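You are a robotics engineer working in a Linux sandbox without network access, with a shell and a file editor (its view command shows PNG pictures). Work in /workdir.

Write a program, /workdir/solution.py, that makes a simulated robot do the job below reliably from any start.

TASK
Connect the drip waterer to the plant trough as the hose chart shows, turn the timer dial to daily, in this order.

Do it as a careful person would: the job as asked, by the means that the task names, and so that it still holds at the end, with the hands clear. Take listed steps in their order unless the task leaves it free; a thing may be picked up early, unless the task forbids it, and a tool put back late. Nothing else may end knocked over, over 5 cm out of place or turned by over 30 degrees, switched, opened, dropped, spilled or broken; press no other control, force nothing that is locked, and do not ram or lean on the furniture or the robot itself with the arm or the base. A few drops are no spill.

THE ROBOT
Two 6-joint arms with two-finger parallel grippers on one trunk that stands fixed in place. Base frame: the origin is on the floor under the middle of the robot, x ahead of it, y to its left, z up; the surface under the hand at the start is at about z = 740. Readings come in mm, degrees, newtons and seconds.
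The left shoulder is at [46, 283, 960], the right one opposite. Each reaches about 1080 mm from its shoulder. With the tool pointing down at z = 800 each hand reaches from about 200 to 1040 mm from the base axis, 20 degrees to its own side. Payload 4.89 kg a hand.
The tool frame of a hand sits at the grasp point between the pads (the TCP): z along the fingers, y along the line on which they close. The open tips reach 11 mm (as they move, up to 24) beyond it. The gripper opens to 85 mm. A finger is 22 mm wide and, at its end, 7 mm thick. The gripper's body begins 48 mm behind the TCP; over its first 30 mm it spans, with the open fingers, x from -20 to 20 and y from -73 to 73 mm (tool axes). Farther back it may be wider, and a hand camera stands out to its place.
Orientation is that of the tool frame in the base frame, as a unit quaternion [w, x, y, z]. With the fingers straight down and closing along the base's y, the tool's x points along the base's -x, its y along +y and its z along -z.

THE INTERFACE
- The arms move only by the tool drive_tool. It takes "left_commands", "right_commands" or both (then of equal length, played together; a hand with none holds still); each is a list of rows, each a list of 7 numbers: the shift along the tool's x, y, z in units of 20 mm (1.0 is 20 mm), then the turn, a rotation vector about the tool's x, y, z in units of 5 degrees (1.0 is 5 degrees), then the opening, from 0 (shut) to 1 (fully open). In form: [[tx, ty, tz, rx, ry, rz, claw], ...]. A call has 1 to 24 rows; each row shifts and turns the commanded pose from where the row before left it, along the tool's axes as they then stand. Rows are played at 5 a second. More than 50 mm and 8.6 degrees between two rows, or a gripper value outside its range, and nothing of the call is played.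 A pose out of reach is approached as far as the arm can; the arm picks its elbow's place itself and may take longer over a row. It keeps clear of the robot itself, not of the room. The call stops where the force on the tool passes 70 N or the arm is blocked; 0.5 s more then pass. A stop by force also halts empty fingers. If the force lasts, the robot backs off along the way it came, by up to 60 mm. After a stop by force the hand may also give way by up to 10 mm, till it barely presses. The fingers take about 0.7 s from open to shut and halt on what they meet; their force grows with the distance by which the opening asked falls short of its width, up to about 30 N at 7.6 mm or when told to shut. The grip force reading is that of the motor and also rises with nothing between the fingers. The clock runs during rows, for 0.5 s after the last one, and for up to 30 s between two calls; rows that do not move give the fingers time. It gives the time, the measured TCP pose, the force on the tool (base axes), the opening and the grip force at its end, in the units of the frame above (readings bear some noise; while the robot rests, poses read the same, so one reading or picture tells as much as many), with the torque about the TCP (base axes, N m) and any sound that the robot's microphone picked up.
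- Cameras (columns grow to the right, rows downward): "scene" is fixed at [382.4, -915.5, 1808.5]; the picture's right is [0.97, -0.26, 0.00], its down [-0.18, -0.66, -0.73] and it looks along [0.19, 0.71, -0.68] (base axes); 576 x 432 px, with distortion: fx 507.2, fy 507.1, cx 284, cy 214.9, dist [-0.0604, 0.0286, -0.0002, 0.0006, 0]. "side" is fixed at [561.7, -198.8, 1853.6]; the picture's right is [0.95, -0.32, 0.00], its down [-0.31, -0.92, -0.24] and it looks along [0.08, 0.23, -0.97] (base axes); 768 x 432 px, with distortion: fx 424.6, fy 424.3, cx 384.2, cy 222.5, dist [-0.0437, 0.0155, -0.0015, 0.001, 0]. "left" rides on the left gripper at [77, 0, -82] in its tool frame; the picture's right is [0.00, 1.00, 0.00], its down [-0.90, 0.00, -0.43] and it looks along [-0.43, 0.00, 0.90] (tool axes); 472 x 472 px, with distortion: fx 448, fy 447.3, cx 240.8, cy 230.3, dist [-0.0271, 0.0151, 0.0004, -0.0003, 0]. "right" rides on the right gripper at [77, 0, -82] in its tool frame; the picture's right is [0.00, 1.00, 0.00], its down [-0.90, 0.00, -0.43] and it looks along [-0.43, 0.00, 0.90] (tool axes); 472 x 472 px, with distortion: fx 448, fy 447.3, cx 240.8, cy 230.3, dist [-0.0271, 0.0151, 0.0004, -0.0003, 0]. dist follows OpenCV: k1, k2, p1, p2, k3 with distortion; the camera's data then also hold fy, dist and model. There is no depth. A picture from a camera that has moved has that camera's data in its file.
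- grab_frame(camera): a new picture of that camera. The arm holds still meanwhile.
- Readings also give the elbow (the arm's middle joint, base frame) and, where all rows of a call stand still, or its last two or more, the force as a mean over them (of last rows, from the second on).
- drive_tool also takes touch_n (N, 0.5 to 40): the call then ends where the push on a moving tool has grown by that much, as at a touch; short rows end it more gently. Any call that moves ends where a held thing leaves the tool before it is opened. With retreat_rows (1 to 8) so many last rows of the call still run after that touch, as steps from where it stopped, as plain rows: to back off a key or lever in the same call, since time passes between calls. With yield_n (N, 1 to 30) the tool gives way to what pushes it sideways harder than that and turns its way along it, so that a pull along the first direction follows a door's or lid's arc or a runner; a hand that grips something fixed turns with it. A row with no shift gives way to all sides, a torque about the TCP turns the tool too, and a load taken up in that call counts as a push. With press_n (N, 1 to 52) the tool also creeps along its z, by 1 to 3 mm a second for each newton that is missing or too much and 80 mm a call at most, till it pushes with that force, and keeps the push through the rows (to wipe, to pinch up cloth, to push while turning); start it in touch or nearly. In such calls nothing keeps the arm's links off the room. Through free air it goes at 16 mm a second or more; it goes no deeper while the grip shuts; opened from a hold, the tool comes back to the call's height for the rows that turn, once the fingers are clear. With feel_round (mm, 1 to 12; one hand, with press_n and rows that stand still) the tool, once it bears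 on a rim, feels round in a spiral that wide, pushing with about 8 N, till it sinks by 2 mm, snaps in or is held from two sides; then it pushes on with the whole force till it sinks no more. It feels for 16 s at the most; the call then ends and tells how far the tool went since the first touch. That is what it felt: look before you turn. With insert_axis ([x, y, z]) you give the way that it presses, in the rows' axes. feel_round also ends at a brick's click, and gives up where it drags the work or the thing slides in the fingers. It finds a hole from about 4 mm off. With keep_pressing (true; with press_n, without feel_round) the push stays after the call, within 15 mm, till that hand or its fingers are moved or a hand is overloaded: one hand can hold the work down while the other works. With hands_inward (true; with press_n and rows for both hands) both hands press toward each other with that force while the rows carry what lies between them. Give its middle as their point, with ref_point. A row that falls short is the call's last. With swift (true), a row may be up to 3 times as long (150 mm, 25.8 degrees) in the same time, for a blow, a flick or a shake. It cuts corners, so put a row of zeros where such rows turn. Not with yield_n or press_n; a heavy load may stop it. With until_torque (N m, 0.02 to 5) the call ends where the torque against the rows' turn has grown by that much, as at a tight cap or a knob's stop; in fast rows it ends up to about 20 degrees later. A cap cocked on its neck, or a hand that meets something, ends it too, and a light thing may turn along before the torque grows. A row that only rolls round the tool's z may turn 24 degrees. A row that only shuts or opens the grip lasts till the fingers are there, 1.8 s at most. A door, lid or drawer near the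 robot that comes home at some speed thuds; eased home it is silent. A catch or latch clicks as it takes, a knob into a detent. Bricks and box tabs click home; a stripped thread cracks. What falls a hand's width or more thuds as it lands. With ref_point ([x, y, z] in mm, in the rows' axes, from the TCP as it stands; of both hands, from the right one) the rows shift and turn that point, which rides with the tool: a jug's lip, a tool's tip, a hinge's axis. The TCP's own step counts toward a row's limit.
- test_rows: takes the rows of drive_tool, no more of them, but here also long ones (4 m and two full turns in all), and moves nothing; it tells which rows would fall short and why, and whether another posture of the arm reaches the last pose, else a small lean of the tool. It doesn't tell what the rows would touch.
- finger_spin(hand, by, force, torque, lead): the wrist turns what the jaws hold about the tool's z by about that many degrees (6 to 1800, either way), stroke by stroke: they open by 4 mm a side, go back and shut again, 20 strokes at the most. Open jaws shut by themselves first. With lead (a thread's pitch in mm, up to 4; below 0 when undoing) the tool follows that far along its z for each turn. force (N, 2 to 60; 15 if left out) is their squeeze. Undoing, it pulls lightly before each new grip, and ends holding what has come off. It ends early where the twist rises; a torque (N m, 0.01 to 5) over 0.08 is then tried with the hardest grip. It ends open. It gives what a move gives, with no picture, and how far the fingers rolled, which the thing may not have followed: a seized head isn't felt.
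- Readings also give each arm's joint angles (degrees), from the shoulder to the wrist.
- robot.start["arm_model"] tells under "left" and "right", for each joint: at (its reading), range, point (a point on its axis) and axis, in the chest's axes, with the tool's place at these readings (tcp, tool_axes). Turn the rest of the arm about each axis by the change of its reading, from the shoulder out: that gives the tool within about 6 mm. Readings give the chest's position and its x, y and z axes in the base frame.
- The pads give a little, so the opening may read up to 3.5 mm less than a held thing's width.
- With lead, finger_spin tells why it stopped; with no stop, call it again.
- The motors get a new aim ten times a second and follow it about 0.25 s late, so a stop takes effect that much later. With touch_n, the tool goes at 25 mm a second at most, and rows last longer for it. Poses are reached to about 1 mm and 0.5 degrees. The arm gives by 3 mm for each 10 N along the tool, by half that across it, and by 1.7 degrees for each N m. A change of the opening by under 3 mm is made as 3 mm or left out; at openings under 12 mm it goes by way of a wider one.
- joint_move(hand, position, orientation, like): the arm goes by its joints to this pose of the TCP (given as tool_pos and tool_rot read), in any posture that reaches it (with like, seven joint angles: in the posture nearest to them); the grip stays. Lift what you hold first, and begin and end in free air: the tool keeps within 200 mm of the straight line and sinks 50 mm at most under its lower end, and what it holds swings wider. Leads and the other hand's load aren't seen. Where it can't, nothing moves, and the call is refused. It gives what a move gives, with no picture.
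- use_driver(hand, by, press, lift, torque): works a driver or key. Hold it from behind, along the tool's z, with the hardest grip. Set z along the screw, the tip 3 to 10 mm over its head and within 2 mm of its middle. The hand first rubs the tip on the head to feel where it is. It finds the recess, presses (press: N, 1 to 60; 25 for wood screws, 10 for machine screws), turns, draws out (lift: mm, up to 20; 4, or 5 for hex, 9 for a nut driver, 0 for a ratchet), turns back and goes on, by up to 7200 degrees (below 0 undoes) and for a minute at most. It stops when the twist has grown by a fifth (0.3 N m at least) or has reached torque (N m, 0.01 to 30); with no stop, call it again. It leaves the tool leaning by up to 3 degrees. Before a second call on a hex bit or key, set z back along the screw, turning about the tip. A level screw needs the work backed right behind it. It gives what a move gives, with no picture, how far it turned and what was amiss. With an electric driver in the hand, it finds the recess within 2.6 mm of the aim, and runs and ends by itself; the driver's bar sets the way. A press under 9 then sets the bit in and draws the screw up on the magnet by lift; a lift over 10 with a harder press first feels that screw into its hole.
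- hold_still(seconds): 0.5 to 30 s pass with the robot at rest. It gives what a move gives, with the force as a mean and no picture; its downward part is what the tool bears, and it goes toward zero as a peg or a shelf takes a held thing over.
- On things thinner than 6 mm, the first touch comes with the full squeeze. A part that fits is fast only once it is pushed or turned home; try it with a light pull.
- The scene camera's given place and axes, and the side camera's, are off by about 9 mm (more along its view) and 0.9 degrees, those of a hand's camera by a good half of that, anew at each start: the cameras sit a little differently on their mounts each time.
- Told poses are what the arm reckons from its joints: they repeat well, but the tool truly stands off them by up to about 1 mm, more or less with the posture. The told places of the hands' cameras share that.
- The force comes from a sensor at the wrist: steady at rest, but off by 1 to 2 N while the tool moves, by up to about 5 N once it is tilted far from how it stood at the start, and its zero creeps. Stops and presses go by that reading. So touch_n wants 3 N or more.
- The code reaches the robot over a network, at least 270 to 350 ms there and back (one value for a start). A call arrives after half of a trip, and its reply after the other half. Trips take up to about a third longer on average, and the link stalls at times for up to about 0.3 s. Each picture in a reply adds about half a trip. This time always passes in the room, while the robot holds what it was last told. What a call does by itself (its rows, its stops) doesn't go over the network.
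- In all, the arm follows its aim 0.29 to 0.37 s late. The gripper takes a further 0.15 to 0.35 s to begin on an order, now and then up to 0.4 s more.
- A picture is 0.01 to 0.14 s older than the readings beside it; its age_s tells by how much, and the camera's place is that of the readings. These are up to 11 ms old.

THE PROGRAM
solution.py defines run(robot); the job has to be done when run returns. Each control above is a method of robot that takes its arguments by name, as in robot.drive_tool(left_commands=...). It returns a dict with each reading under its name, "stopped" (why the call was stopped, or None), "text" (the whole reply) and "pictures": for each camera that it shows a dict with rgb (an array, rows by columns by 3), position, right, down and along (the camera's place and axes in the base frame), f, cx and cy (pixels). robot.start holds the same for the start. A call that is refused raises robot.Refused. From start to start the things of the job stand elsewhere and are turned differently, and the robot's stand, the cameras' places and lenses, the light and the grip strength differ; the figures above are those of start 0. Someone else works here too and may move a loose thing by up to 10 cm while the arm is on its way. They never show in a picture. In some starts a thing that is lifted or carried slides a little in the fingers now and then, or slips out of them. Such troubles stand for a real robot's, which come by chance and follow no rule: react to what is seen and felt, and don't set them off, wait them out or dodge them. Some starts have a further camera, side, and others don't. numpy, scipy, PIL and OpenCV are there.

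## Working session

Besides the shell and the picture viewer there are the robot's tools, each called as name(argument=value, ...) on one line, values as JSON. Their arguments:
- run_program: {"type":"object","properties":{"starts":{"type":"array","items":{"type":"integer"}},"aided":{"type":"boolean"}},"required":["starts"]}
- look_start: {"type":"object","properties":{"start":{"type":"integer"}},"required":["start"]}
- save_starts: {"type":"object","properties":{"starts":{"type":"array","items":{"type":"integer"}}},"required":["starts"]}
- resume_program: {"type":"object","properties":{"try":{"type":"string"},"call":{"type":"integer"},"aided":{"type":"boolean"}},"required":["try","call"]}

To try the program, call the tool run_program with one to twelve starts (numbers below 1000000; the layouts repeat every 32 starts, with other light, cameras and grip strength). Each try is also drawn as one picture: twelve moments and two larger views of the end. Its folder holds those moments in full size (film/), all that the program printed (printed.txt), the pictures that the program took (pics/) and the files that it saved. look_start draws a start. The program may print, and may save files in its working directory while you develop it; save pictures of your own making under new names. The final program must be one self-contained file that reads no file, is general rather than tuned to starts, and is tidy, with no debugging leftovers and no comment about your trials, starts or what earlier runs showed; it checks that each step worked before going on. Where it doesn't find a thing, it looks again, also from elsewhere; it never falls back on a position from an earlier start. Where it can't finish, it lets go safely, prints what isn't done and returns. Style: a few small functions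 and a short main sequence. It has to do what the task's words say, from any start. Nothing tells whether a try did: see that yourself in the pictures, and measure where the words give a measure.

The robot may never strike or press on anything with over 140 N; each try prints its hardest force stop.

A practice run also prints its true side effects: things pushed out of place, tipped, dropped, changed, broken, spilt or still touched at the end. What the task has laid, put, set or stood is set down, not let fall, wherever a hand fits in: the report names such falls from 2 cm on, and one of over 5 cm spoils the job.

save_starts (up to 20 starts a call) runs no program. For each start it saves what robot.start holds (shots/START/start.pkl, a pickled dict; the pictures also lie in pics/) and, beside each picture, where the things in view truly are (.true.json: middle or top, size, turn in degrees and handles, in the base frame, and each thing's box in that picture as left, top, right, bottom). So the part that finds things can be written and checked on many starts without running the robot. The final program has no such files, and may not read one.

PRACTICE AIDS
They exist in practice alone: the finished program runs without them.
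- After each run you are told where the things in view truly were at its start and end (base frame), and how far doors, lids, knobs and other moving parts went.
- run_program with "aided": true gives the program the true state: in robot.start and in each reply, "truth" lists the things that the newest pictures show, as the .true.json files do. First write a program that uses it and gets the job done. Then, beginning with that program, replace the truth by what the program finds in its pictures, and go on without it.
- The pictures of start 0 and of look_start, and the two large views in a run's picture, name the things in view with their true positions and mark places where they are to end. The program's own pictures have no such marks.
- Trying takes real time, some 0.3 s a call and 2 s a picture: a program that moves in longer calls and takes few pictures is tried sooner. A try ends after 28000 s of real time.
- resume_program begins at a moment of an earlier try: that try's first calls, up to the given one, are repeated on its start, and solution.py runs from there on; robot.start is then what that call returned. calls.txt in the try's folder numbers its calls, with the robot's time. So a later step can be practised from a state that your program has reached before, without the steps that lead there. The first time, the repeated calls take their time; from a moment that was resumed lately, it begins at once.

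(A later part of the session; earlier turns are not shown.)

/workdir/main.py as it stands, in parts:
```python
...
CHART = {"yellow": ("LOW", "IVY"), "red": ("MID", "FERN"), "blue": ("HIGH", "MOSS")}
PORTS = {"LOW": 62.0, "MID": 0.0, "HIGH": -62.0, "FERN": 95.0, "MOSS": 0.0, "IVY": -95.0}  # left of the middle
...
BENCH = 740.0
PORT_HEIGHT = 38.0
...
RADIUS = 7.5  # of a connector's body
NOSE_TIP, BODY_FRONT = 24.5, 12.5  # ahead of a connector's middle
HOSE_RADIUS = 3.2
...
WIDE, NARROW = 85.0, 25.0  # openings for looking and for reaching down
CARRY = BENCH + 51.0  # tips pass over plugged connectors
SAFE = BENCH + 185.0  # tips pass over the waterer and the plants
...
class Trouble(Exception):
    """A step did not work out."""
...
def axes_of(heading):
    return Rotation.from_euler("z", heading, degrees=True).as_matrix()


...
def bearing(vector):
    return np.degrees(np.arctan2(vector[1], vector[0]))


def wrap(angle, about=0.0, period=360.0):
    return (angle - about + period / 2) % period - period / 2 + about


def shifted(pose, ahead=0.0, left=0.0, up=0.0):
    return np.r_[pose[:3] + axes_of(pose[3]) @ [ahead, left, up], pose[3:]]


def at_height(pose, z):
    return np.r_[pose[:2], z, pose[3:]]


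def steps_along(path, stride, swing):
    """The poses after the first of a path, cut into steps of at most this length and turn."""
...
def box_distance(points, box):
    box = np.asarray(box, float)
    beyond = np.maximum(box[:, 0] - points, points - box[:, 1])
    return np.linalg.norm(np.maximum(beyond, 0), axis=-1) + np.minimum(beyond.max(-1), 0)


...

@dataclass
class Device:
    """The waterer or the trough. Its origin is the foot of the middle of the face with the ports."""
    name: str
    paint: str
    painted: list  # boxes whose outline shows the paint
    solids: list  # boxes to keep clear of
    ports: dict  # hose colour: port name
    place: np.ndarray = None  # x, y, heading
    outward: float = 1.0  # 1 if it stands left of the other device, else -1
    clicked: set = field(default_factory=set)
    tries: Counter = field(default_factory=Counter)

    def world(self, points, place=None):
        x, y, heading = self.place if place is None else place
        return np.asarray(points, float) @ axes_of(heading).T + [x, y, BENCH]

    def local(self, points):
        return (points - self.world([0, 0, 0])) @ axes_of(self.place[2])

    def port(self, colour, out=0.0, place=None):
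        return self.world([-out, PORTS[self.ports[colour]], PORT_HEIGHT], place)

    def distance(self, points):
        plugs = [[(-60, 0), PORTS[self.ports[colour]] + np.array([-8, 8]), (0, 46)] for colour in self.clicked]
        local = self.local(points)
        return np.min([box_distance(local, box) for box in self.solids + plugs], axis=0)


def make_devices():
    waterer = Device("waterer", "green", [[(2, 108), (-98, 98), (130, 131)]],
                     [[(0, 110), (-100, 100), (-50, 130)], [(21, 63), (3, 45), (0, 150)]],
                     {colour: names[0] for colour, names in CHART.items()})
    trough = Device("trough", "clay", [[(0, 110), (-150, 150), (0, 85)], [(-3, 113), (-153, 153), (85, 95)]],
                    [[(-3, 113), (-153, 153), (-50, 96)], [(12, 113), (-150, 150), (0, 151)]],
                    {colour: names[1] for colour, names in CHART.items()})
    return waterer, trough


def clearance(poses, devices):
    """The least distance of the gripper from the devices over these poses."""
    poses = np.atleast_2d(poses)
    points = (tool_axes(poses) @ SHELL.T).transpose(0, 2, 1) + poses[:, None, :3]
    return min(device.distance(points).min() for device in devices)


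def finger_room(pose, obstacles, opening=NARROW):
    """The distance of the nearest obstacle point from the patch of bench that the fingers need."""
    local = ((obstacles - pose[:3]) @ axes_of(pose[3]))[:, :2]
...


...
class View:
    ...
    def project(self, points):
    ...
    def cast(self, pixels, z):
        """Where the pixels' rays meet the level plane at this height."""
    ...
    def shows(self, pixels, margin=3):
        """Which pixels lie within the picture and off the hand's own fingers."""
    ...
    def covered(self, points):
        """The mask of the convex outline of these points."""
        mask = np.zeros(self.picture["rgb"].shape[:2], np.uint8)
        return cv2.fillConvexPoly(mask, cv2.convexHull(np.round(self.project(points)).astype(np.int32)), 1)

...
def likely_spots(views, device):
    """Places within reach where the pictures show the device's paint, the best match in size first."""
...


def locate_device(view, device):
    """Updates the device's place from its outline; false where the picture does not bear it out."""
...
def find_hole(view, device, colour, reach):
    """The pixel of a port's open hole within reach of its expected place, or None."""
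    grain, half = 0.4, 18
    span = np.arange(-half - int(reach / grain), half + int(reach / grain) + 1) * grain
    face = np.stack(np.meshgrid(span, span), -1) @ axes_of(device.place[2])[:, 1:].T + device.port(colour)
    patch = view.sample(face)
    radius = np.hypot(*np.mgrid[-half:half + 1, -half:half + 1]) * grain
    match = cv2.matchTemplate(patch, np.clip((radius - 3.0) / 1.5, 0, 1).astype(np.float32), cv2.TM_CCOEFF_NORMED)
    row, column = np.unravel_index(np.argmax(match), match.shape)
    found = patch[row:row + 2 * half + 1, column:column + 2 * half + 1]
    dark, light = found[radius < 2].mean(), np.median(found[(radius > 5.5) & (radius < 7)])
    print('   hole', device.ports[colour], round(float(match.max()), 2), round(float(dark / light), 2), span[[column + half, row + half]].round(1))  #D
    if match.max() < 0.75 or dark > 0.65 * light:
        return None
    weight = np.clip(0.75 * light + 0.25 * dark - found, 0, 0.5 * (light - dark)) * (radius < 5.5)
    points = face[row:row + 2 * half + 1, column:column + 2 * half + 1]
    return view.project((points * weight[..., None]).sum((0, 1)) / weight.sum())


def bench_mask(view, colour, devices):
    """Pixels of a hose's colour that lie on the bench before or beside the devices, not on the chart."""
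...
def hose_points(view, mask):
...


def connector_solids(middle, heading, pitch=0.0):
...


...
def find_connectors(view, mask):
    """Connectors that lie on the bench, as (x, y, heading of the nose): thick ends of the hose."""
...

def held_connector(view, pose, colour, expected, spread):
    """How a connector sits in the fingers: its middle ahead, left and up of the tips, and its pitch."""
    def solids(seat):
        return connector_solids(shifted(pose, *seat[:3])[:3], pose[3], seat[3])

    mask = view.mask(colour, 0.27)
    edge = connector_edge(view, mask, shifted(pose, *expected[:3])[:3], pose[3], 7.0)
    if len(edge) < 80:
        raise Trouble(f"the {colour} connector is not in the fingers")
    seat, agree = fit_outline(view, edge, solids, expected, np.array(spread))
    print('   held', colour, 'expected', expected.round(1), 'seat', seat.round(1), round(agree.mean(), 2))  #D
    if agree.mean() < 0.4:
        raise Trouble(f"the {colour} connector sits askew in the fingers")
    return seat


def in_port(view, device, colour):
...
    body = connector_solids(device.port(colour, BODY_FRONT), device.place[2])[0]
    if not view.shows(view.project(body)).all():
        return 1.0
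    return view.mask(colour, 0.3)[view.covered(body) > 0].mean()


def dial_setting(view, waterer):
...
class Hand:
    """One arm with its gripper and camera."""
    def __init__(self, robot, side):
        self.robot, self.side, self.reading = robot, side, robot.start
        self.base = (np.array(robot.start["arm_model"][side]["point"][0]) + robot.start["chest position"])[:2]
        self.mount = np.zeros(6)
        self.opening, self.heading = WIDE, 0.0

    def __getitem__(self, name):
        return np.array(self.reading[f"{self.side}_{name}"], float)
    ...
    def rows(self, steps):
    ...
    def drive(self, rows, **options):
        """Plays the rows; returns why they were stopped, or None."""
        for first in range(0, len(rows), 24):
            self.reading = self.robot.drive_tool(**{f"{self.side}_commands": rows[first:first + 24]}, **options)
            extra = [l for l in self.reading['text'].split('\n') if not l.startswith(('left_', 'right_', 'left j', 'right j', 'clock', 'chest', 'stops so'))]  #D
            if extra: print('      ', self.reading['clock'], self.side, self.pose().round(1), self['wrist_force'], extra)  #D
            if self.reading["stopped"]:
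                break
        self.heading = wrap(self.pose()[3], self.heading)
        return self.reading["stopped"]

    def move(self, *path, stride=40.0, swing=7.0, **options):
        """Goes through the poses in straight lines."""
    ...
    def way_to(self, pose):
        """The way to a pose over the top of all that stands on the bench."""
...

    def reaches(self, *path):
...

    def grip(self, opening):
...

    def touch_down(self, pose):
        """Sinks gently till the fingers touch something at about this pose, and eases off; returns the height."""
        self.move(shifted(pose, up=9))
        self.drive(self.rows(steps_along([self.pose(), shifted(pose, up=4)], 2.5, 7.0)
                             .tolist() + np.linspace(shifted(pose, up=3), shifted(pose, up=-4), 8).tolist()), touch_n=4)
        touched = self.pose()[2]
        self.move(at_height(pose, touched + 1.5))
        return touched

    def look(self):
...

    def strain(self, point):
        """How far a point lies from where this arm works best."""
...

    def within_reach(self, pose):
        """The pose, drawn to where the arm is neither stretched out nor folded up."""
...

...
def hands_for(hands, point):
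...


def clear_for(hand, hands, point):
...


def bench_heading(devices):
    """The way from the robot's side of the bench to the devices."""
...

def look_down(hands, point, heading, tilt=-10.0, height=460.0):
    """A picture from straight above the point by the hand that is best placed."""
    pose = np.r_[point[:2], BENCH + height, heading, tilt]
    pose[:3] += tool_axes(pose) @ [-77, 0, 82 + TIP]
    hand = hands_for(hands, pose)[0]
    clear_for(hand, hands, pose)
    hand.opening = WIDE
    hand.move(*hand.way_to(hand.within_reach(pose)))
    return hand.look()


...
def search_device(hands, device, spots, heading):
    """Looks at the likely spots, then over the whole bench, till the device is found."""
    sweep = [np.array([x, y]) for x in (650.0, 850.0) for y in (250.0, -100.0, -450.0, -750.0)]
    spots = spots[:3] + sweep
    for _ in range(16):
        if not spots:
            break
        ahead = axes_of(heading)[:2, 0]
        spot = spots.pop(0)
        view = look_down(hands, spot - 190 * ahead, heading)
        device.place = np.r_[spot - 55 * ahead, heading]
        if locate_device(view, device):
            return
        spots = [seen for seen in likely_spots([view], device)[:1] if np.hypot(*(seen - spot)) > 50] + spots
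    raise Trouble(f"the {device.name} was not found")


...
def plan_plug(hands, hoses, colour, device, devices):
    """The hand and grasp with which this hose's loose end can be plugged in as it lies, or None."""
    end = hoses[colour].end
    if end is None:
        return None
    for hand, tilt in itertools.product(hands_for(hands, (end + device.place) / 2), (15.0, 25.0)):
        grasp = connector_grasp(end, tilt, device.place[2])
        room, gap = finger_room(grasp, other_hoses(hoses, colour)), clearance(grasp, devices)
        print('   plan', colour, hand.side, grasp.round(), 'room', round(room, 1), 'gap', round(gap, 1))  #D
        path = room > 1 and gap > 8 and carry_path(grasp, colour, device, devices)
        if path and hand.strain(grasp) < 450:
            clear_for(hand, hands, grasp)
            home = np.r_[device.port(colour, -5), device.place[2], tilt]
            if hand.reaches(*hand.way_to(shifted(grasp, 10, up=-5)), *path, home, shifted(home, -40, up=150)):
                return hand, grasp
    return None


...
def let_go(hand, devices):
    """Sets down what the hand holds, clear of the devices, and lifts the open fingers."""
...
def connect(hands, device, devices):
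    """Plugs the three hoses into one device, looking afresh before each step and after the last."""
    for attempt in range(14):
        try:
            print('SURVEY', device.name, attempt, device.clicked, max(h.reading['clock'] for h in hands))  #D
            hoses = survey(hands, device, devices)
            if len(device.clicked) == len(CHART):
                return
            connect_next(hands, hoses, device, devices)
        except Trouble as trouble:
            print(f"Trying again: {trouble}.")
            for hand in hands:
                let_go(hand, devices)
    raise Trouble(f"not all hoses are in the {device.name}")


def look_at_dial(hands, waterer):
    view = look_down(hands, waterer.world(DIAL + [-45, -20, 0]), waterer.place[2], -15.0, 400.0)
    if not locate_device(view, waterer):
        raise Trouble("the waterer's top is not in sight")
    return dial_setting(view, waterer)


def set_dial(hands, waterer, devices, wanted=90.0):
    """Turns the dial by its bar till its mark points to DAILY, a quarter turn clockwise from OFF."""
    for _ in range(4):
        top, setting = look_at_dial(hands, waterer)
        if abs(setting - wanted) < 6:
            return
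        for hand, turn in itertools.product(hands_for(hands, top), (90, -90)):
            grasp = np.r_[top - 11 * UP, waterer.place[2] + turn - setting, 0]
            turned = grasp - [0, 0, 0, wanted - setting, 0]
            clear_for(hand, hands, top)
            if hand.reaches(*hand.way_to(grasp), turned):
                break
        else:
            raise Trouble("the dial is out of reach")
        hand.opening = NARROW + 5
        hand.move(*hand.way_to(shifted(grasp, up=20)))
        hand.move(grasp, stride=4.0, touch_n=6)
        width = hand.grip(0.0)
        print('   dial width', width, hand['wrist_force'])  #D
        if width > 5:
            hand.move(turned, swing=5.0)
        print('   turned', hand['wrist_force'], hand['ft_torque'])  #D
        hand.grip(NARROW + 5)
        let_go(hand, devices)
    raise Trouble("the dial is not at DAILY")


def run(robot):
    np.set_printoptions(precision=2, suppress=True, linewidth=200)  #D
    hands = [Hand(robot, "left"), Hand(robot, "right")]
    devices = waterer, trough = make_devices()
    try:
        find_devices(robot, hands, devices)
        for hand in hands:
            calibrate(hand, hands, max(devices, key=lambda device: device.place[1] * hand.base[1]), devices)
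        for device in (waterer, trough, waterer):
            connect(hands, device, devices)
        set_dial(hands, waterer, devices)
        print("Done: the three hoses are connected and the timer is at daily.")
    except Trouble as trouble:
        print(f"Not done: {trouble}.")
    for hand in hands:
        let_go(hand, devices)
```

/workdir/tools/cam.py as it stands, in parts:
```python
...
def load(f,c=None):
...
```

View /workdir/view/a.png

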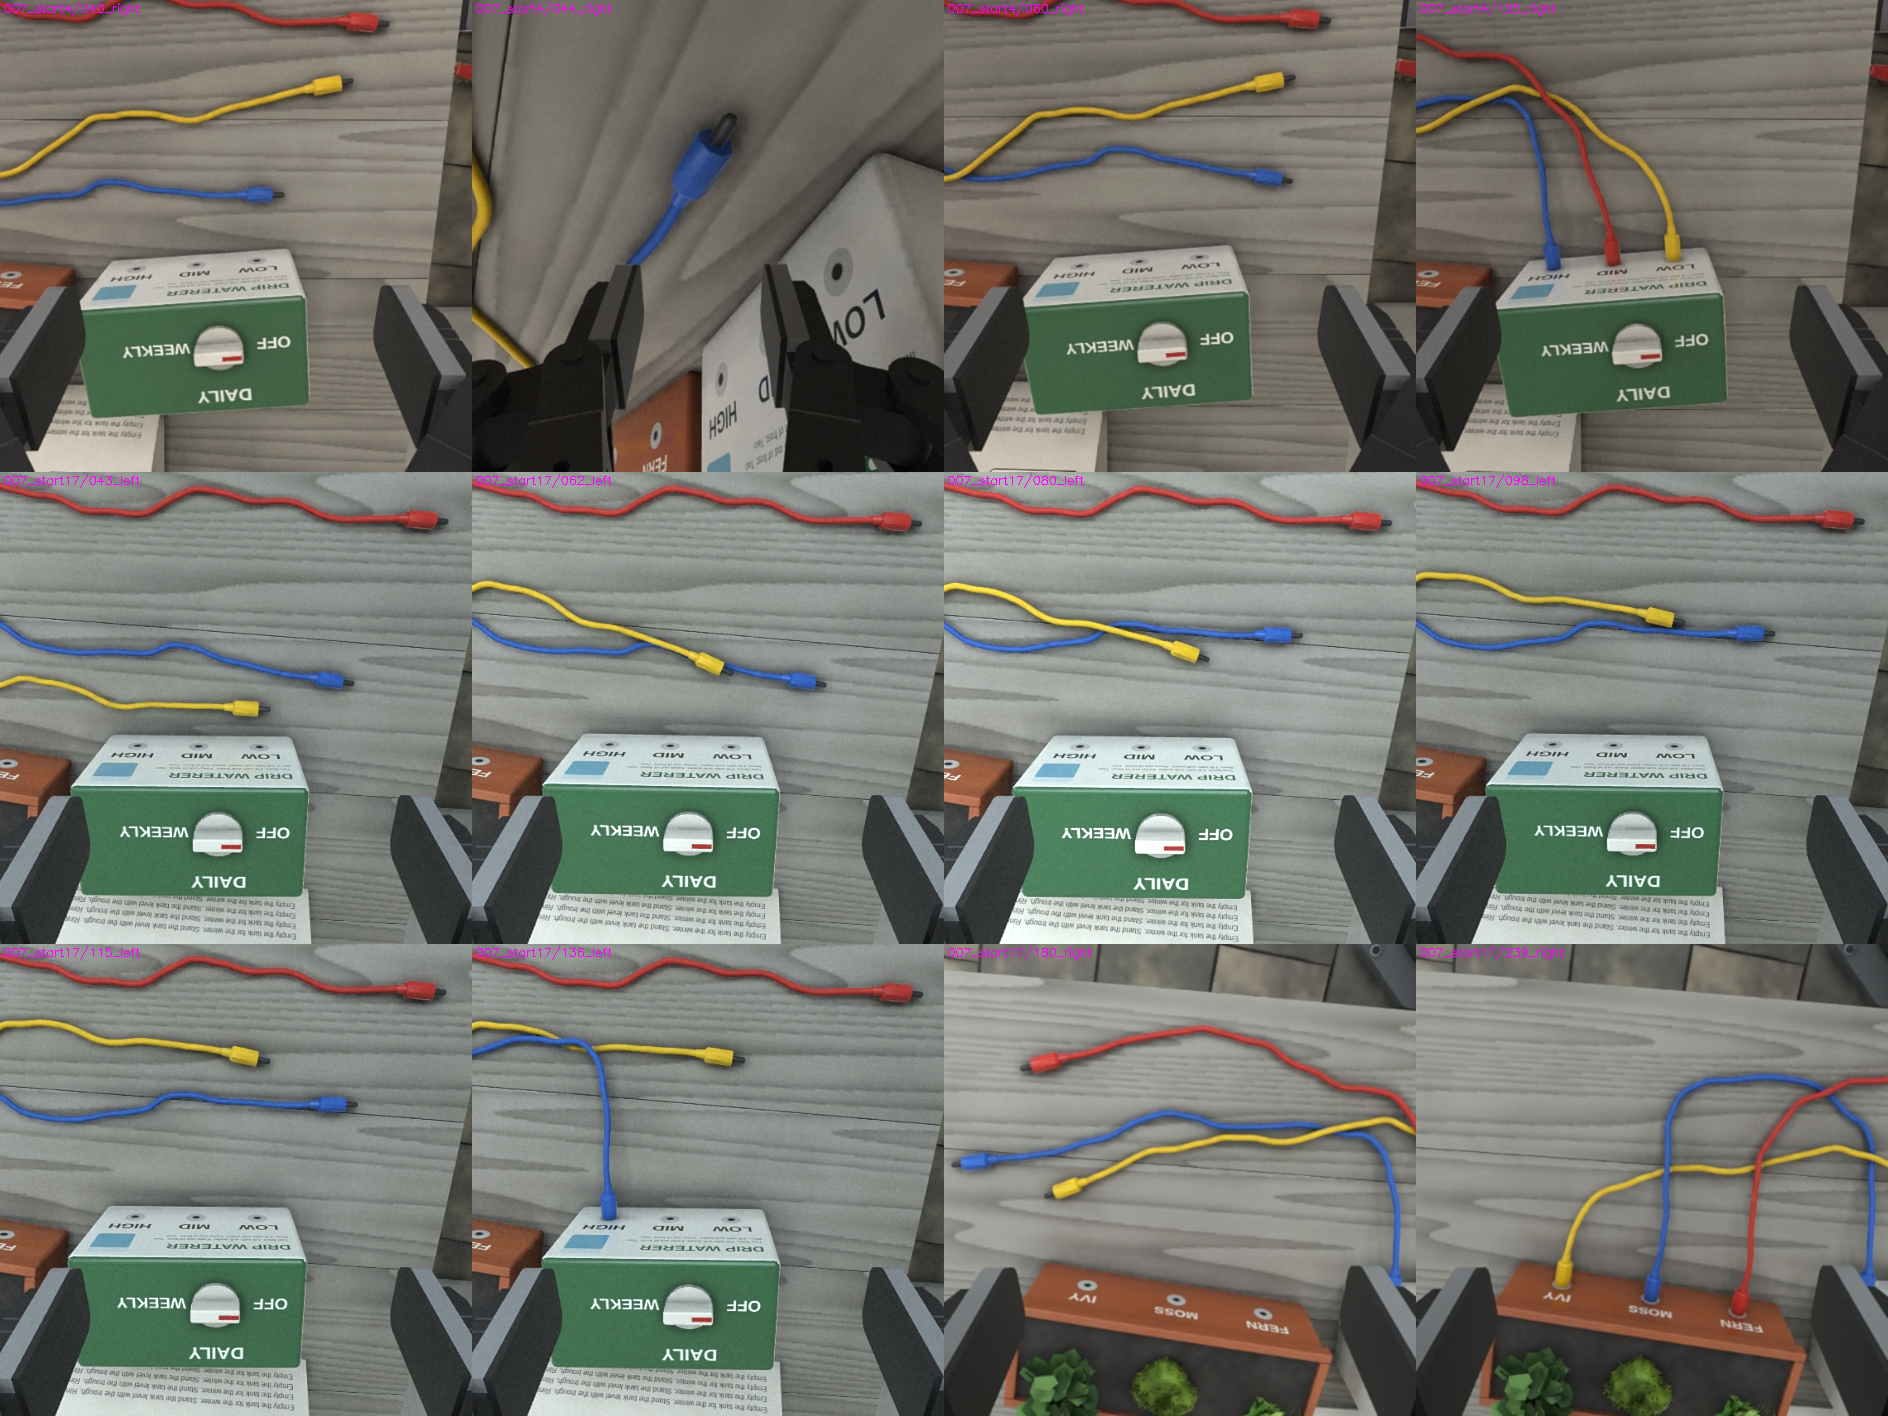

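```bash
cd /workdir && cp main.py tools/main_v1.py && python3 - <<'E'
s=open('main.py').read()
def rep(a,b):
    global s
    assert s.count(a)==1,(s.count(a),a)
    s=s.replace(a,b)
rep('[[(0, 110), (-150, 150), (0, 85)], [(-3, 113), (-153, 153), (85, 95)]],','[[(3, 113), (-150, 150), (0, 85)], [(0, 116), (-153, 153), (85, 95)]],')
rep('''def finger_room(pose, obstacles, opening=NARROW):
    """The distance of the nearest obstacle point from the patch of bench that the fingers need."""
    local = ((obstacles - pose[:3]) @ axes_of(pose[3]))[:, :2]
    return box_distance(local, [(-12, 12), (-opening / 2 - 9, opening / 2 + 9)]).min(initial=100.0)
''','''def finger_room(pose, obstacles, span=NARROW + FINGERS):
    """The distance of the nearest obstacle point from the patch of bench that the fingers span."""
    local = ((obstacles - pose[:3]) @ axes_of(pose[3]))[:, :2]
    return box_distance(local, [(-12, 12), (-span / 2, span / 2)]).min(initial=100.0)
''')
rep('''CARRY = BENCH''','''FINGERS = 18.0  # room that the two fingers take beside the opening
CARRY = BENCH''')
rep('grain, half = 0.4, 18','grain, half = 0.4, 14')
rep('np.median(found[(radius > 5.5) & (radius < 7)])','np.median(found[(radius > 5) & (radius < 6.5)])')
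rep('if match.max() < 0.75 or','if match.max() < 0.7 or')
rep('* (radius < 5.5)\n','* (radius < 5.2)\n')
rep('def held_connector(view, pose, colour, expected, spread):','def held_connector(view, pose, colour, expected):')
rep('expected, np.array(spread))','expected, np.array([0.8, 0.8, 0.4, 6.0]))')
rep('if agree.mean() < 0.4:','if agree.mean() < 0.33:')
rep('''        self.opening, self.heading = WIDE, 0.0
''','''        self.opening, self.heading = WIDE, 0.0
        self.origin = None  # where it took what it holds
''')
rep('''    def touch_down(self, pose):
        """Sinks gently till the fingers touch something at about this pose, and eases off; returns the height."""
        self.move(shifted(pose, up=9))
        self.drive(self.rows(steps_along([self.pose(), shifted(pose, up=4)], 2.5, 7.0)
                             .tolist() + np.linspace(shifted(pose, up=3), shifted(pose, up=-4), 8).tolist()), touch_n=4)
        touched = self.pose()[2]
        self.move(at_height(pose, touched + 1.5))
        return touched
''','''    def holds(self):
        return self.opening == 0 and self["grip_width"] > 2

    def sink(self, pose):
        """Sinks to the pose, slowly at the end, unless it touches something first; returns the height it got to."""
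        steps = [steps_along([self.pose(), shifted(pose, up=8)], 4.0, 7.0), steps_along([shifted(pose, up=8), pose], 1, 7)]
        self.drive(self.rows(np.vstack(steps)), touch_n=4)
        return self.pose()[2]
''')
rep('''    hand = hands_for(hands, pose)[0]
    clear_for(hand, hands, pose)
    hand.opening = WIDE
    hand.move(*hand.way_to(hand.within_reach(pose)))
    return hand.look()
''','''    for hand in hands_for(hands, pose):
        clear_for(hand, hands, pose)
        if hand.reaches(*hand.way_to(hand.within_reach(pose))):
            hand.opening = WIDE
            hand.move(*hand.way_to(hand.within_reach(pose)))
            return hand.look()
    return None
''')
rep('''"""A picture from straight above the point by the hand that is best placed."""''','''"""A picture from straight above the point by the hand that is best placed, or None if none gets there."""''')
rep('''        view = look_down(hands, spot - 190 * ahead, heading)
        device.place''','''        view = look_down(hands, spot - 190 * ahead, heading)
        if view is None:
            continue
        device.place''')
a=s.index('@dataclass\nclass Hose'); b=s.index('def look_at_dial')
s=s[:a]+'''@dataclass
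class Hose:
    points: np.ndarray = field(default_factory=lambda: np.zeros((0, 3)))
    end: np.ndarray = None  # x, y and heading of its loose connector on the side in question
    in_port: bool = False


def loose_end(view, mask, colour, device, devices):
    """The connector in the picture that belongs into this device, or None."""
    other = next(d for d in devices if d is not device)
    ends = find_connectors(view, mask)
    if colour in other.clicked:
        plugged = view.cast(view.project(other.port(colour, BODY_FRONT)), BENCH + RADIUS)[0]
        ends = [end for end in ends if np.hypot(*(end - plugged)[:2]) > 30]
    else:
        ends = [end for end in ends if np.hypot(*(end - device.place)[:2]) < np.hypot(*(end - other.place)[:2]) + 150]
    return min(ends, key=lambda end: np.hypot(*(end - device.place)[:2]), default=None)


def look_before(hands, device, devices, out, aside, turn, tilt):
    """A picture from above the bench before the device, or None."""
    heading = bench_heading(devices)
    point = device.world([0, 0, 0]) + axes_of(heading) @ [-out, aside * device.outward, 0]
    return look_down(hands, point, heading + turn * device.outward, tilt)


def survey(hands, device, devices):
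    """Looks at the device and the hoses before it, from more places while loose ends are missing."""
    view = look_before(hands, device, devices, 160, 40, 0, -10)
    if view is None or not locate_device(view, device):
        search_device(hands, device, likely_spots([view], device) if view else [], bench_heading(devices))
        raise Trouble(f"the {device.name} was not where it had been")
    hoses = {colour: Hose(in_port=in_port(view, device, colour)) for colour in CHART}
    device.clicked = {colour for colour in device.clicked if hoses[colour].in_port}
    loose = [colour for colour in CHART if not hoses[colour].in_port]
    for elsewhere in (None, (130, 90, 90, -5), (230, -80, 0, -15)):
        view = look_before(hands, device, devices, *elsewhere) if elsewhere else view
        for colour, hose in hoses.items() if view else ():
            mask = bench_mask(view, colour, devices)
            hose.points = np.vstack([hose.points, hose_points(view, mask)])
            if colour in loose and hose.end is None:
                hose.end = loose_end(view, mask, colour, device, devices)
        seen = [hoses[colour].end is not None for colour in loose]
        if all(seen) or (elsewhere and any(seen)):
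            break
    return hoses


def other_hoses(hoses, colour):
    return np.vstack([hose.points for name, hose in hoses.items() if name != colour])


# ---------------------------------------------------------------- picking up and carrying

def grasp_pose(place, tilt, about):
    """The pose in which the lowest corner of the fingers meets the bench beside a thing at (x, y, heading)."""
    return np.r_[place[:2], BENCH + 11 * abs(np.sin(np.radians(tilt))), wrap(place[2], about), tilt]


def connector_grasp(end, tilt, about):
    return shifted(grasp_pose(end, tilt, about), -2.5)


def look_closely(hand, pose, colour, devices, opening=NARROW):
    """Hovers over a grasp; returns the picture, the mask of this hose and the points of the others."""
    hand.opening = opening
    hand.move(*hand.way_to(shifted(pose, up=60)))
    view = hand.look()
    others = np.vstack([hose_points(view, bench_mask(view, name, devices)) for name in CHART if name != colour])
    return view, bench_mask(view, colour, devices), others


def close_on(hand, least):
    """Shuts the fingers on a connector or a hose, which has to be at least this thick."""
    hand.origin = hand.pose()
    held = hand.grip(0.0)
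    print('   held width', held)  #D
    if not least - 3.5 < held < 2 * RADIUS + 2:
        hand.grip(NARROW + 5)
        raise Trouble("the grasp missed")


def pinch(hand, grasp, least):
    """Feels for the bench, and takes what lies on it between the fingers."""
    hand.move(shifted(grasp, up=17), stride=15.0)
    touched = hand.sink(shifted(grasp, up=-4))
    print('   pinch: touched', round(touched - grasp[2], 1))  #D
    if touched > grasp[2] + 3.5:
        raise Trouble("the fingers came down on something")
    hand.move(at_height(grasp, max(touched, grasp[2] - 1) + 1.5))
    close_on(hand, least)


def low_path(start, goal, devices):
    """A way at carrying height that keeps the hand and a held connector clear of the devices, or None."""
    start, goal = at_height(start, CARRY), at_height(goal, CARRY)
    back = np.r_[axes_of(bench_heading(devices))[:, 0], 0, 0]
    for first, last in ((0, 0), (30, 0), (60, 0), (60, 40), (110, 40)):
        path = [start, start - first * back, goal - last * back, goal]
        gaps = [min(clearance(step, devices), *(d.distance(shifted(step, NOSE_TIP + 3, up=12)[:3]) for d in devices))
                for step in [start, *steps_along(path, 15.0, 8.0)]]
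        if min(gaps) > min(12.0, gaps[0] - 1, gaps[-1] - 1):
            return path
    return None


def carry(hand, goal, devices):
    """Carries a hose low over the others to above the goal, and stops where it snags."""
    path = low_path(hand.pose(), goal, devices)
    if path is None:
        raise Trouble("there is no clear way for the hose")
    hand.move(*path, stride=12.0, swing=5.0, touch_n=9)


def set_down(hand):
    """Sets down what the hand holds, and lifts the open fingers."""
    pose = hand.pose()
    if hand.holds() and pose[2] > BENCH + 10:
        hand.sink(shifted(grasp_pose(pose[[0, 1, 3]], pose[4], pose[3]), up=1.5))
    if hand.opening == 0:
        hand.grip(NARROW)
    hand.move(hand.way_to(hand.pose())[0], stride=25.0)


def put_back(hand, devices):
    """Lets go safely, if it can be done at the place where the hand took what it holds."""
    try:
        if hand.holds() and np.hypot(*(hand.pose() - hand.origin)[:2]) > 5:
            carry(hand, hand.origin, devices)
    except Trouble as trouble:
        print(f"Letting go here: {trouble}.")
    set_down(hand)


# ---------------------------------------------------------------- plugging

def before_port(device, colour, tilt, out=90.0):
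    return np.r_[device.port(colour, out), device.place[2], tilt]


def plan_plug(hands, hoses, colour, device, devices):
    """The hand and grasp with which this hose's loose end can be plugged in as it lies, or None."""
    end = hoses[colour].end
    if end is None:
        return None
    for hand, tilt in itertools.product(hands_for(hands, (end + device.place) / 2), (15.0, 25.0)):
        grasp = connector_grasp(end, tilt, device.place[2])
        room, gap = finger_room(grasp, other_hoses(hoses, colour)), clearance(grasp, devices)
        print('   plan', colour, hand.side, grasp.round(), 'room', round(room, 1), 'gap', round(gap, 1))  #D
        path = room > 1 and gap > 8 and low_path(grasp, before_port(device, colour, tilt), devices)
        if path and hand.strain(grasp) < 450:
            clear_for(hand, hands, grasp)
            home = before_port(device, colour, tilt, -5.0)
            if hand.reaches(*hand.way_to(shifted(grasp, 10, up=-5)), *path, home, shifted(home, -40, up=150)):
                return hand, grasp
    return None


def pick_connector(hand, grasp, colour, devices):
    """Takes a connector after a close look at it; returns how it sits in the fingers."""
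    view, mask, others = look_closely(hand, grasp, colour, devices)
    ends = [connector_grasp(end, grasp[4], grasp[3]) for end in find_connectors(view, mask)]
    ends = [end for end in ends if np.hypot(*(end - grasp)[:2]) < 20 and abs(end[3] - grasp[3]) < 25]
    if not ends or finger_room(ends[0], others) < -1 or clearance(ends[0], devices) < 4:
        raise Trouble(f"the {colour} connector does not lie free where it was seen")
    print('   close look', (ends[0] - grasp).round(1), 'room', round(finger_room(ends[0], others), 1))  #D
    pinch(hand, ends[0], 2 * RADIUS)
    pose = hand.pose()
    return np.array([2.5 + (ends[0] - pose)[:3] @ axes_of(pose[3])[:, 0], 0, BENCH + RADIUS - pose[2], 0])


def draw_out(hands, colour, device, devices):
    """Takes a connector that hangs in its port without having clicked; returns the hand and the seat in it."""
    grasp = shifted(before_port(device, colour, 15.0, 22.0), up=-3.5)
    hand = hands_for(hands, grasp)[0]
    clear_for(hand, hands, grasp)
    hand.opening = NARROW
    hand.move(*hand.way_to(shifted(grasp, up=25)))
    hand.sink(grasp)
    close_on(hand, 2 * RADIUS)
    hand.origin = shifted(grasp, -110)
    hand.move(shifted(grasp, -30), stride=4.0)
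    return hand, np.array([5.0, 0, 3.5, 0])


def aim(hand, seat, colour, device, gap, pitch=0.0):
    """Looks at the port and the held connector, and brings its nose to this gap before the hole."""
    view, pose = hand.look(), hand.pose()
    seat = held_connector(view, pose, colour, seat)
    pixel = find_hole(view, device, colour, 9.0 if gap > 10 else 6.0)
    if pixel is None:
        raise Trouble(f"the {device.ports[colour]} port is not where it was seen")
    device.place[:2] += (view.cast(pixel, BENCH + PORT_HEIGHT)[0] - device.port(colour))[:2]
    tilt = pose[4] - seat[3] + pitch
    if not 6 < tilt < 38 or seat[0] < -1.5:
        raise Trouble(f"the {colour} connector has slid too far in the fingers")
    offset = Rotation.from_euler("y", seat[3] - pitch, degrees=True).apply(seat[:3] * [1, 0, 1])
    nose = offset + NOSE_TIP * np.array([np.cos(np.radians(pitch)), 0, np.sin(np.radians(pitch))])
    hand.move(shifted(before_port(device, colour, tilt, gap), *-nose), stride=12.0, swing=4.0)
    return np.r_[offset[0], seat[1], offset[2], pitch]


def push_home(hand, seat, colour, device):
    """Pushes the nose into the hole till it clicks; where it jams, draws back and tries another pitch."""
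    seat = aim(hand, seat, colour, device, 16.0)
    for pitch, force in ((0, 19), (3, 19), (-3, 19), (0, 22), (5, 22), (-5, 22)):
        seat = aim(hand, seat, colour, device, 3.0, pitch)
        start = hand.pose()
        hand.drive(hand.rows(steps_along([start, shifted(start, 24)], 1.2, 7.0)), touch_n=force)
        went = (hand.pose() - start)[:3] @ axes_of(start[3])[:, 0]
        print('   PUSH', colour, device.name, pitch, force, 'tilt', start[4].round(1), 'went', round(went, 1), hand.reading.get('heard'), ((hand.pose() - start)[:3] @ axes_of(start[3])).round(1), hand['wrist_force'])  #D
        if "heard" in hand.reading and went > 11 and hand.holds():
            device.clicked.add(colour)
            hand.grip(NARROW)
            return hand.move(shifted(hand.pose(), -15, up=45), stride=15.0)
        hand.move(shifted(start, -13), stride=4.0)
    raise Trouble(f"the {colour} connector did not click into the {device.name}")


def plug(hand, grasp, colour, device, devices):
    seat = pick_connector(hand, grasp, colour, devices)
    carry(hand, before_port(device, colour, grasp[4]), devices)
    push_home(hand, seat, colour, device)


# ---------------------------------------------------------------- freeing an end that can't be grasped

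@dataclass
class Way:
    """A way to take a hose."""
    grasp: np.ndarray
    along: float  # from the hose's end
    skew: float  # of the fingers against the hose
    opening: float
    high: bool = False  # by the upper half of its connector, above a hose that lies beside it

    def is_free(self, grasp, others, devices, margin):
        span = 9.0 if self.high else self.opening + FINGERS
        return finger_room(grasp, others, span) > margin - 2 and clearance(grasp, devices) > margin + 3


def hose_at(points, near):
    """The middle of the hose nearest to a point, as (x, y, heading)."""
    tree = cKDTree(points)
    middle = points[tree.query(np.r_[near[:2], points[0, 2]])[1]]
    for _ in range(2):
        piece = points[tree.query_ball_point(middle, 12.0)]
        middle = piece.mean(0)
    return np.r_[middle[:2], bearing(np.linalg.svd(piece - middle, full_matrices=False)[2][0])]


def ways_to_take(points, end, heading, also_high):
    """Ways to take a hose, those near its end and square to it first."""
    distance = np.hypot(*(points - end)[:, :2].T)
    ways = [Way(grasp_pose(end + [0, 0, turn], 0, heading), 0, 0, 22.0, True) for turn in (0, 180) if also_high]
    for along in [0, *range(40, 400, 12)]:
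        ring = points[np.abs(distance - along) < 3]
        if len(ring) < 5:
            continue
        place = hose_at(points, ring[np.argmin(np.abs(ring - np.median(ring, axis=0)).sum(1))]) if along else end
        width = 2 * (HOSE_RADIUS if along else RADIUS)
        for skew, turn, tilt in itertools.product((0, 25, -25, 45, -45), (0, 180), (0, 25)):
            opening = 22 * abs(np.tan(np.radians(skew))) + width / np.cos(np.radians(skew)) + 10
            ways.append(Way(grasp_pose(place + [0, 0, turn + skew], tilt, heading), along, skew, opening))
    return sorted((way for way in ways if way.opening < 45 and abs(way.grasp[3] - heading) < 140), key=lambda way: (
        way.along + 50 * way.high + 1.2 * abs(way.skew) + 0.3 * way.grasp[4] + 0.05 * abs(way.grasp[3] - heading)))


def best_shift(hands, way, end, others, device, devices):
    """Where to lay the grasped hose so that its end comes to lie free, within reach and turned to the port."""
    heading, best = bench_heading(devices), (-np.inf, None)
    follows, tangent = np.exp(-way.along / 220), axes_of(end[2])[:, 0]

    def depth(point):
        return (device.place - point[:3])[:2] @ axes_of(heading)[:2, 0]

    for ahead, aside, turn in itertools.product(range(-160, 121, 16), range(-100, 1, 20), (-30, -15, 0, 15, 30)):
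        shift = axes_of(heading) @ [ahead, aside * device.outward, 0]
        laid = way.grasp + np.r_[shift, turn - way.skew, 0]
        rigid = shift + (axes_of(turn) - np.eye(3)) @ (end - way.grasp[:3])
        moved = end + np.r_[(follows * rigid + (1 - follows) * (shift @ tangent) * tangent)[:2], follows * turn]
        after = connector_grasp(moved, 15.0, heading)
        score = (3 * min(finger_room(after, others), 20) + min(finger_room(laid, others), 5)
                 - max(min(hand.strain(after) for hand in hands) - 240, 0)
                 - max(max(depth(moved), depth(laid)) - max(depth(end) - 30, 200), 0)
                 - 0.5 * max(abs(after[3] - heading) - 80, 0) - 0.1 * abs(ahead) - 0.2 * abs(aside) - 0.3 * abs(turn))
        if score + 80 > best[0] and np.hypot(ahead, aside) > 25 and clearance(laid, devices) > 10:
            best = max(best, (score + 2 * min(clearance(after, devices), 40), laid), key=lambda item: item[0])
    return best[1]


def pick_hose(hand, way, colour, devices):
    view, mask, others = look_closely(hand, way.grasp, colour, devices, way.opening)
    points = hose_points(view, mask)
    if len(points) < 100:
        raise Trouble(f"the {colour} hose is not where it was seen")
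    place = hose_at(points, way.grasp)
    seen = np.r_[place[:2], way.grasp[2:]]
    print('   close hose', (seen - way.grasp).round(1), wrap(place[2] + way.skew - seen[3], 0, 180).round(), finger_room(seen, others, way.opening + FINGERS).round(1), clearance(seen, devices).round(1))  #D
    if (np.hypot(*(seen - way.grasp)[:2]) > 15 or abs(wrap(place[2] + way.skew - seen[3], 0, 180)) > 25
            or not way.is_free(seen, others, devices, 0)):
        raise Trouble(f"the {colour} hose does not lie free where it was seen")
    if not way.high:
        return pinch(hand, seen, 2 * HOSE_RADIUS)
    hand.move(shifted(seen, up=22), stride=15.0)
    got = hand.sink(shifted(seen, up=7))
    print('   high: got to', round(got - BENCH, 1))  #D
    return close_on(hand, 2 * RADIUS)


def free_end(hands, hoses, colour, device, devices):
    """Takes a hose at or near its end and lays that end where it can be grasped for plugging."""
    points, end, others = hoses[colour].points, hoses[colour].end, other_hoses(hoses, colour)
    for other in devices:
        if colour in other.clicked:
            points = points[np.hypot(*(points - other.port(colour))[:, :2].T) > 160]
    if len(points) < 100:
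        raise Trouble(f"the {colour} hose was not found")
    heading = bench_heading(devices)
    alone = end is not None and device.tries[colour] % 2 == 1 and all(
        hose.end is None or hose.end is end or np.hypot(*(hose.end - end)[:2]) > 36 for hose in hoses.values())
    if end is None:
        outward = heading + 90 * device.outward
        end = hose_at(points, points[np.argmax(points @ axes_of(outward)[:, 0])])
        end[2] = wrap(end[2], outward, 180.0)
    ways = (way for way in ways_to_take(points, end, heading, alone) if way.is_free(way.grasp, others, devices, 3))
    for way in itertools.islice(ways, 12):
        laid = best_shift(hands, way, end, others, device, devices)
        path = laid is not None and low_path(way.grasp, laid, devices)
        for hand in hands_for(hands, way.grasp):
            if not path or hand.strain(way.grasp) > 420:
                continue
            clear_for(hand, hands, way.grasp)
            if hand.reaches(*hand.way_to(shifted(way.grasp, up=-5)), *path, laid, shifted(laid, up=150)):
                print('   SHIFT', colour, hand.side, way, laid.round(), 'end', end.round())  #D
                pick_hose(hand, way, colour, devices)
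                carry(hand, laid, devices)
                return set_down(hand)
    raise Trouble(f"the {colour} hose can't be taken anywhere")


# ---------------------------------------------------------------- the job

def urgency(end, device):
    """Low for a loose end that lies close before the ports, where plugged hoses would come to lie over it."""
    if end is None:
        return 300.0
    local = device.local(np.r_[end[:2], BENCH])[:2]
    half = max(PORTS[name] for name in device.ports.values()) + 40
    return max(box_distance(local, [(-150, 0), (-half, half)]), 0) - local[0] / 3


def connect_next(hands, hoses, device, devices):
    """Plugs in one loose end, or else lays one where it can be grasped."""
    waiting = sorted(set(CHART) - device.clicked, key=lambda c: urgency(hoses[c].end, device) + 30 * device.tries[c])
    for colour in waiting:
        if hoses[colour].in_port:
            return push_home(*draw_out(hands, colour, device, devices), colour, device)
    for colour in waiting:
        plan = plan_plug(hands, hoses, colour, device, devices)
        if plan:
            device.tries[colour] += 1
            return plug(*plan, colour, device, devices)
        if urgency(hoses[colour].end, device) < 55 and device.tries[colour] < 3:
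            break
    device.tries[waiting[0]] += 1
    return free_end(hands, hoses, waiting[0], device, devices)


def connect(hands, device, devices):
    """Plugs the three hoses into one device, looking afresh before each step and after the last."""
    for _ in range(24):
        try:
            print('SURVEY', device.name, device.clicked, max(h.reading['clock'] for h in hands))  #D
            hoses = survey(hands, device, devices)
            if len(device.clicked) == len(CHART):
                return
            connect_next(hands, hoses, device, devices)
        except Trouble as trouble:
            print(f"Trying again: {trouble}.")
            for hand in hands:
                put_back(hand, devices)
    raise Trouble(f"not all hoses are in the {device.name}")


'''+s[b:]
rep('''def in_port(view, device, colour):
    """The share of a plugged connector's outline that shows its colour; all where it is out of sight."""
    body = connector_solids(device.port(colour, BODY_FRONT), device.place[2])[0]
    if not view.shows(view.project(body)).all():
        return 1.0
    return view.mask(colour, 0.3)[view.covered(body) > 0].mean()
''','''def in_port(view, device, colour):
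    """Whether the hose's connector shows at its port; where that is out of sight, whether it has clicked."""
    body = connector_solids(device.port(colour, BODY_FRONT + 2), device.place[2])[0]
    print('   in_port', colour, view.shows(view.project(body)).all(), view.mask(colour, 0.3)[view.covered(body) > 0].mean().round(2))  #D
    if not view.shows(view.project(body)).all():
        return colour in device.clicked
    return view.mask(colour, 0.3)[view.covered(body) > 0].mean() > 0.5
''')
rep('''    if not locate_device(view, waterer):
        raise Trouble("the waterer's top''','''    if view is None or not locate_device(view, waterer):
        raise Trouble("the waterer's top''')
rep('''        hand.grip(NARROW + 5)
        let_go(hand, devices)
''','''        hand.grip(NARROW + 5)
        set_down(hand)
''')
rep('''    for hand in hands:
        let_go(hand, devices)''','''    for hand in hands:
        put_back(hand, devices)''')
rep('def set_dial(hands, waterer, devices, wanted=90.0):','def set_dial(hands, waterer, wanted=90.0):')
rep('set_dial(hands, waterer, devices)','set_dial(hands, waterer)')
rep("print('   plan'","if hand is hands_for(hands, (end + device.place) / 2)[0] and (tilt == 15 or gap > 8 and room > 1): print('   plan'")
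rep("if extra: print(","if extra and 'changed by as much' not in str(extra) and extra != ['heard: snap']: print(")
open('main.py','w').write(s)
E
cat > tools/mkresume.py <<'E'
"""usage: mkresume.py RUN [body-file]: solution.py that goes on from a moment of RUN with its calibration"""
import sys,re,pickle,numpy as np
run=sys.argv[1]; txt=open(f'/workdir/runs/{run}/printed.txt').read()
cal={m[0]:[float(x) for x in m[1].split()] for m in re.findall(r'CALIB (\w+) \[([^\]]*)\]',txt)}
body=open(sys.argv[2]).read() if len(sys.argv)>2 else '''
    for device in (waterer, trough, waterer):
        connect(hands, device, devices)
    set_dial(hands, waterer)
'''
am=pickle.load(open('/workdir/shots/0/start.pkl','rb'))
src=open('/workdir/main.py').read()+f'''

def run(robot):
    np.set_printoptions(precision=2, suppress=True, linewidth=200)
    hands = []
    reading = robot.hold_still(seconds=0.5)
    for side, cal in {cal!r}.items():
        hand = Hand.__new__(Hand); hand.robot, hand.side, hand.reading = robot, side, reading
        hand.base = np.array([60.0, 420.0 if side == 'left' else -420.0]); hand.mount = np.array(cal[:6])
        hand.heading = 0.0; hand.heading = hand.pose()[3]; hand.opening = float(min(hand['grip_width'], 85)); hand.origin = hand.pose()
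        if hand['grip_force'] > 8: hand.opening = 0.0
        hands.append(hand)
    devices = waterer, trough = make_devices()
    waterer.place, trough.place = np.array({cal['left'][6:]}), np.array({cal['right'][6:]}); trough.outward = -1.0
'''+body
open('/workdir/solution.py','w').write(src)
E
cat > /tmp/body.py <<'E'
    for _ in range(3):
        try:
            hoses = survey(hands, waterer, devices)
            waterer.tries['yellow'] = 1
            if _ == 0: free_end(hands, hoses, 'yellow', waterer, devices)
            else: connect_next(hands, hoses, waterer, devices)
        except Trouble as t:
            print('TROUBLE', t)
            for hand in hands: put_back(hand, devices)
    hoses = survey(hands, waterer, devices)
E
python3 tools/mkresume.py 007_start17 /tmp/body.py; python3 -c "import solution"; awk '$2>150 && $2<166' runs/007_start17/calls.txt;  awk '$2>92 && $2<102' runs/007_start17/calls.txt
```

```text
73 154.8 s drive_tool
74 156.8 s drive_tool
75 159.4 s drive_tool
76 163.3 s drive_tool
77 163.7 s grab_frame
78 164.9 s test_rows
46 93.2 s drive_tool
47 95.8 s drive_tool
48 100.5 s drive_tool
49 100.8 s grab_frame
```

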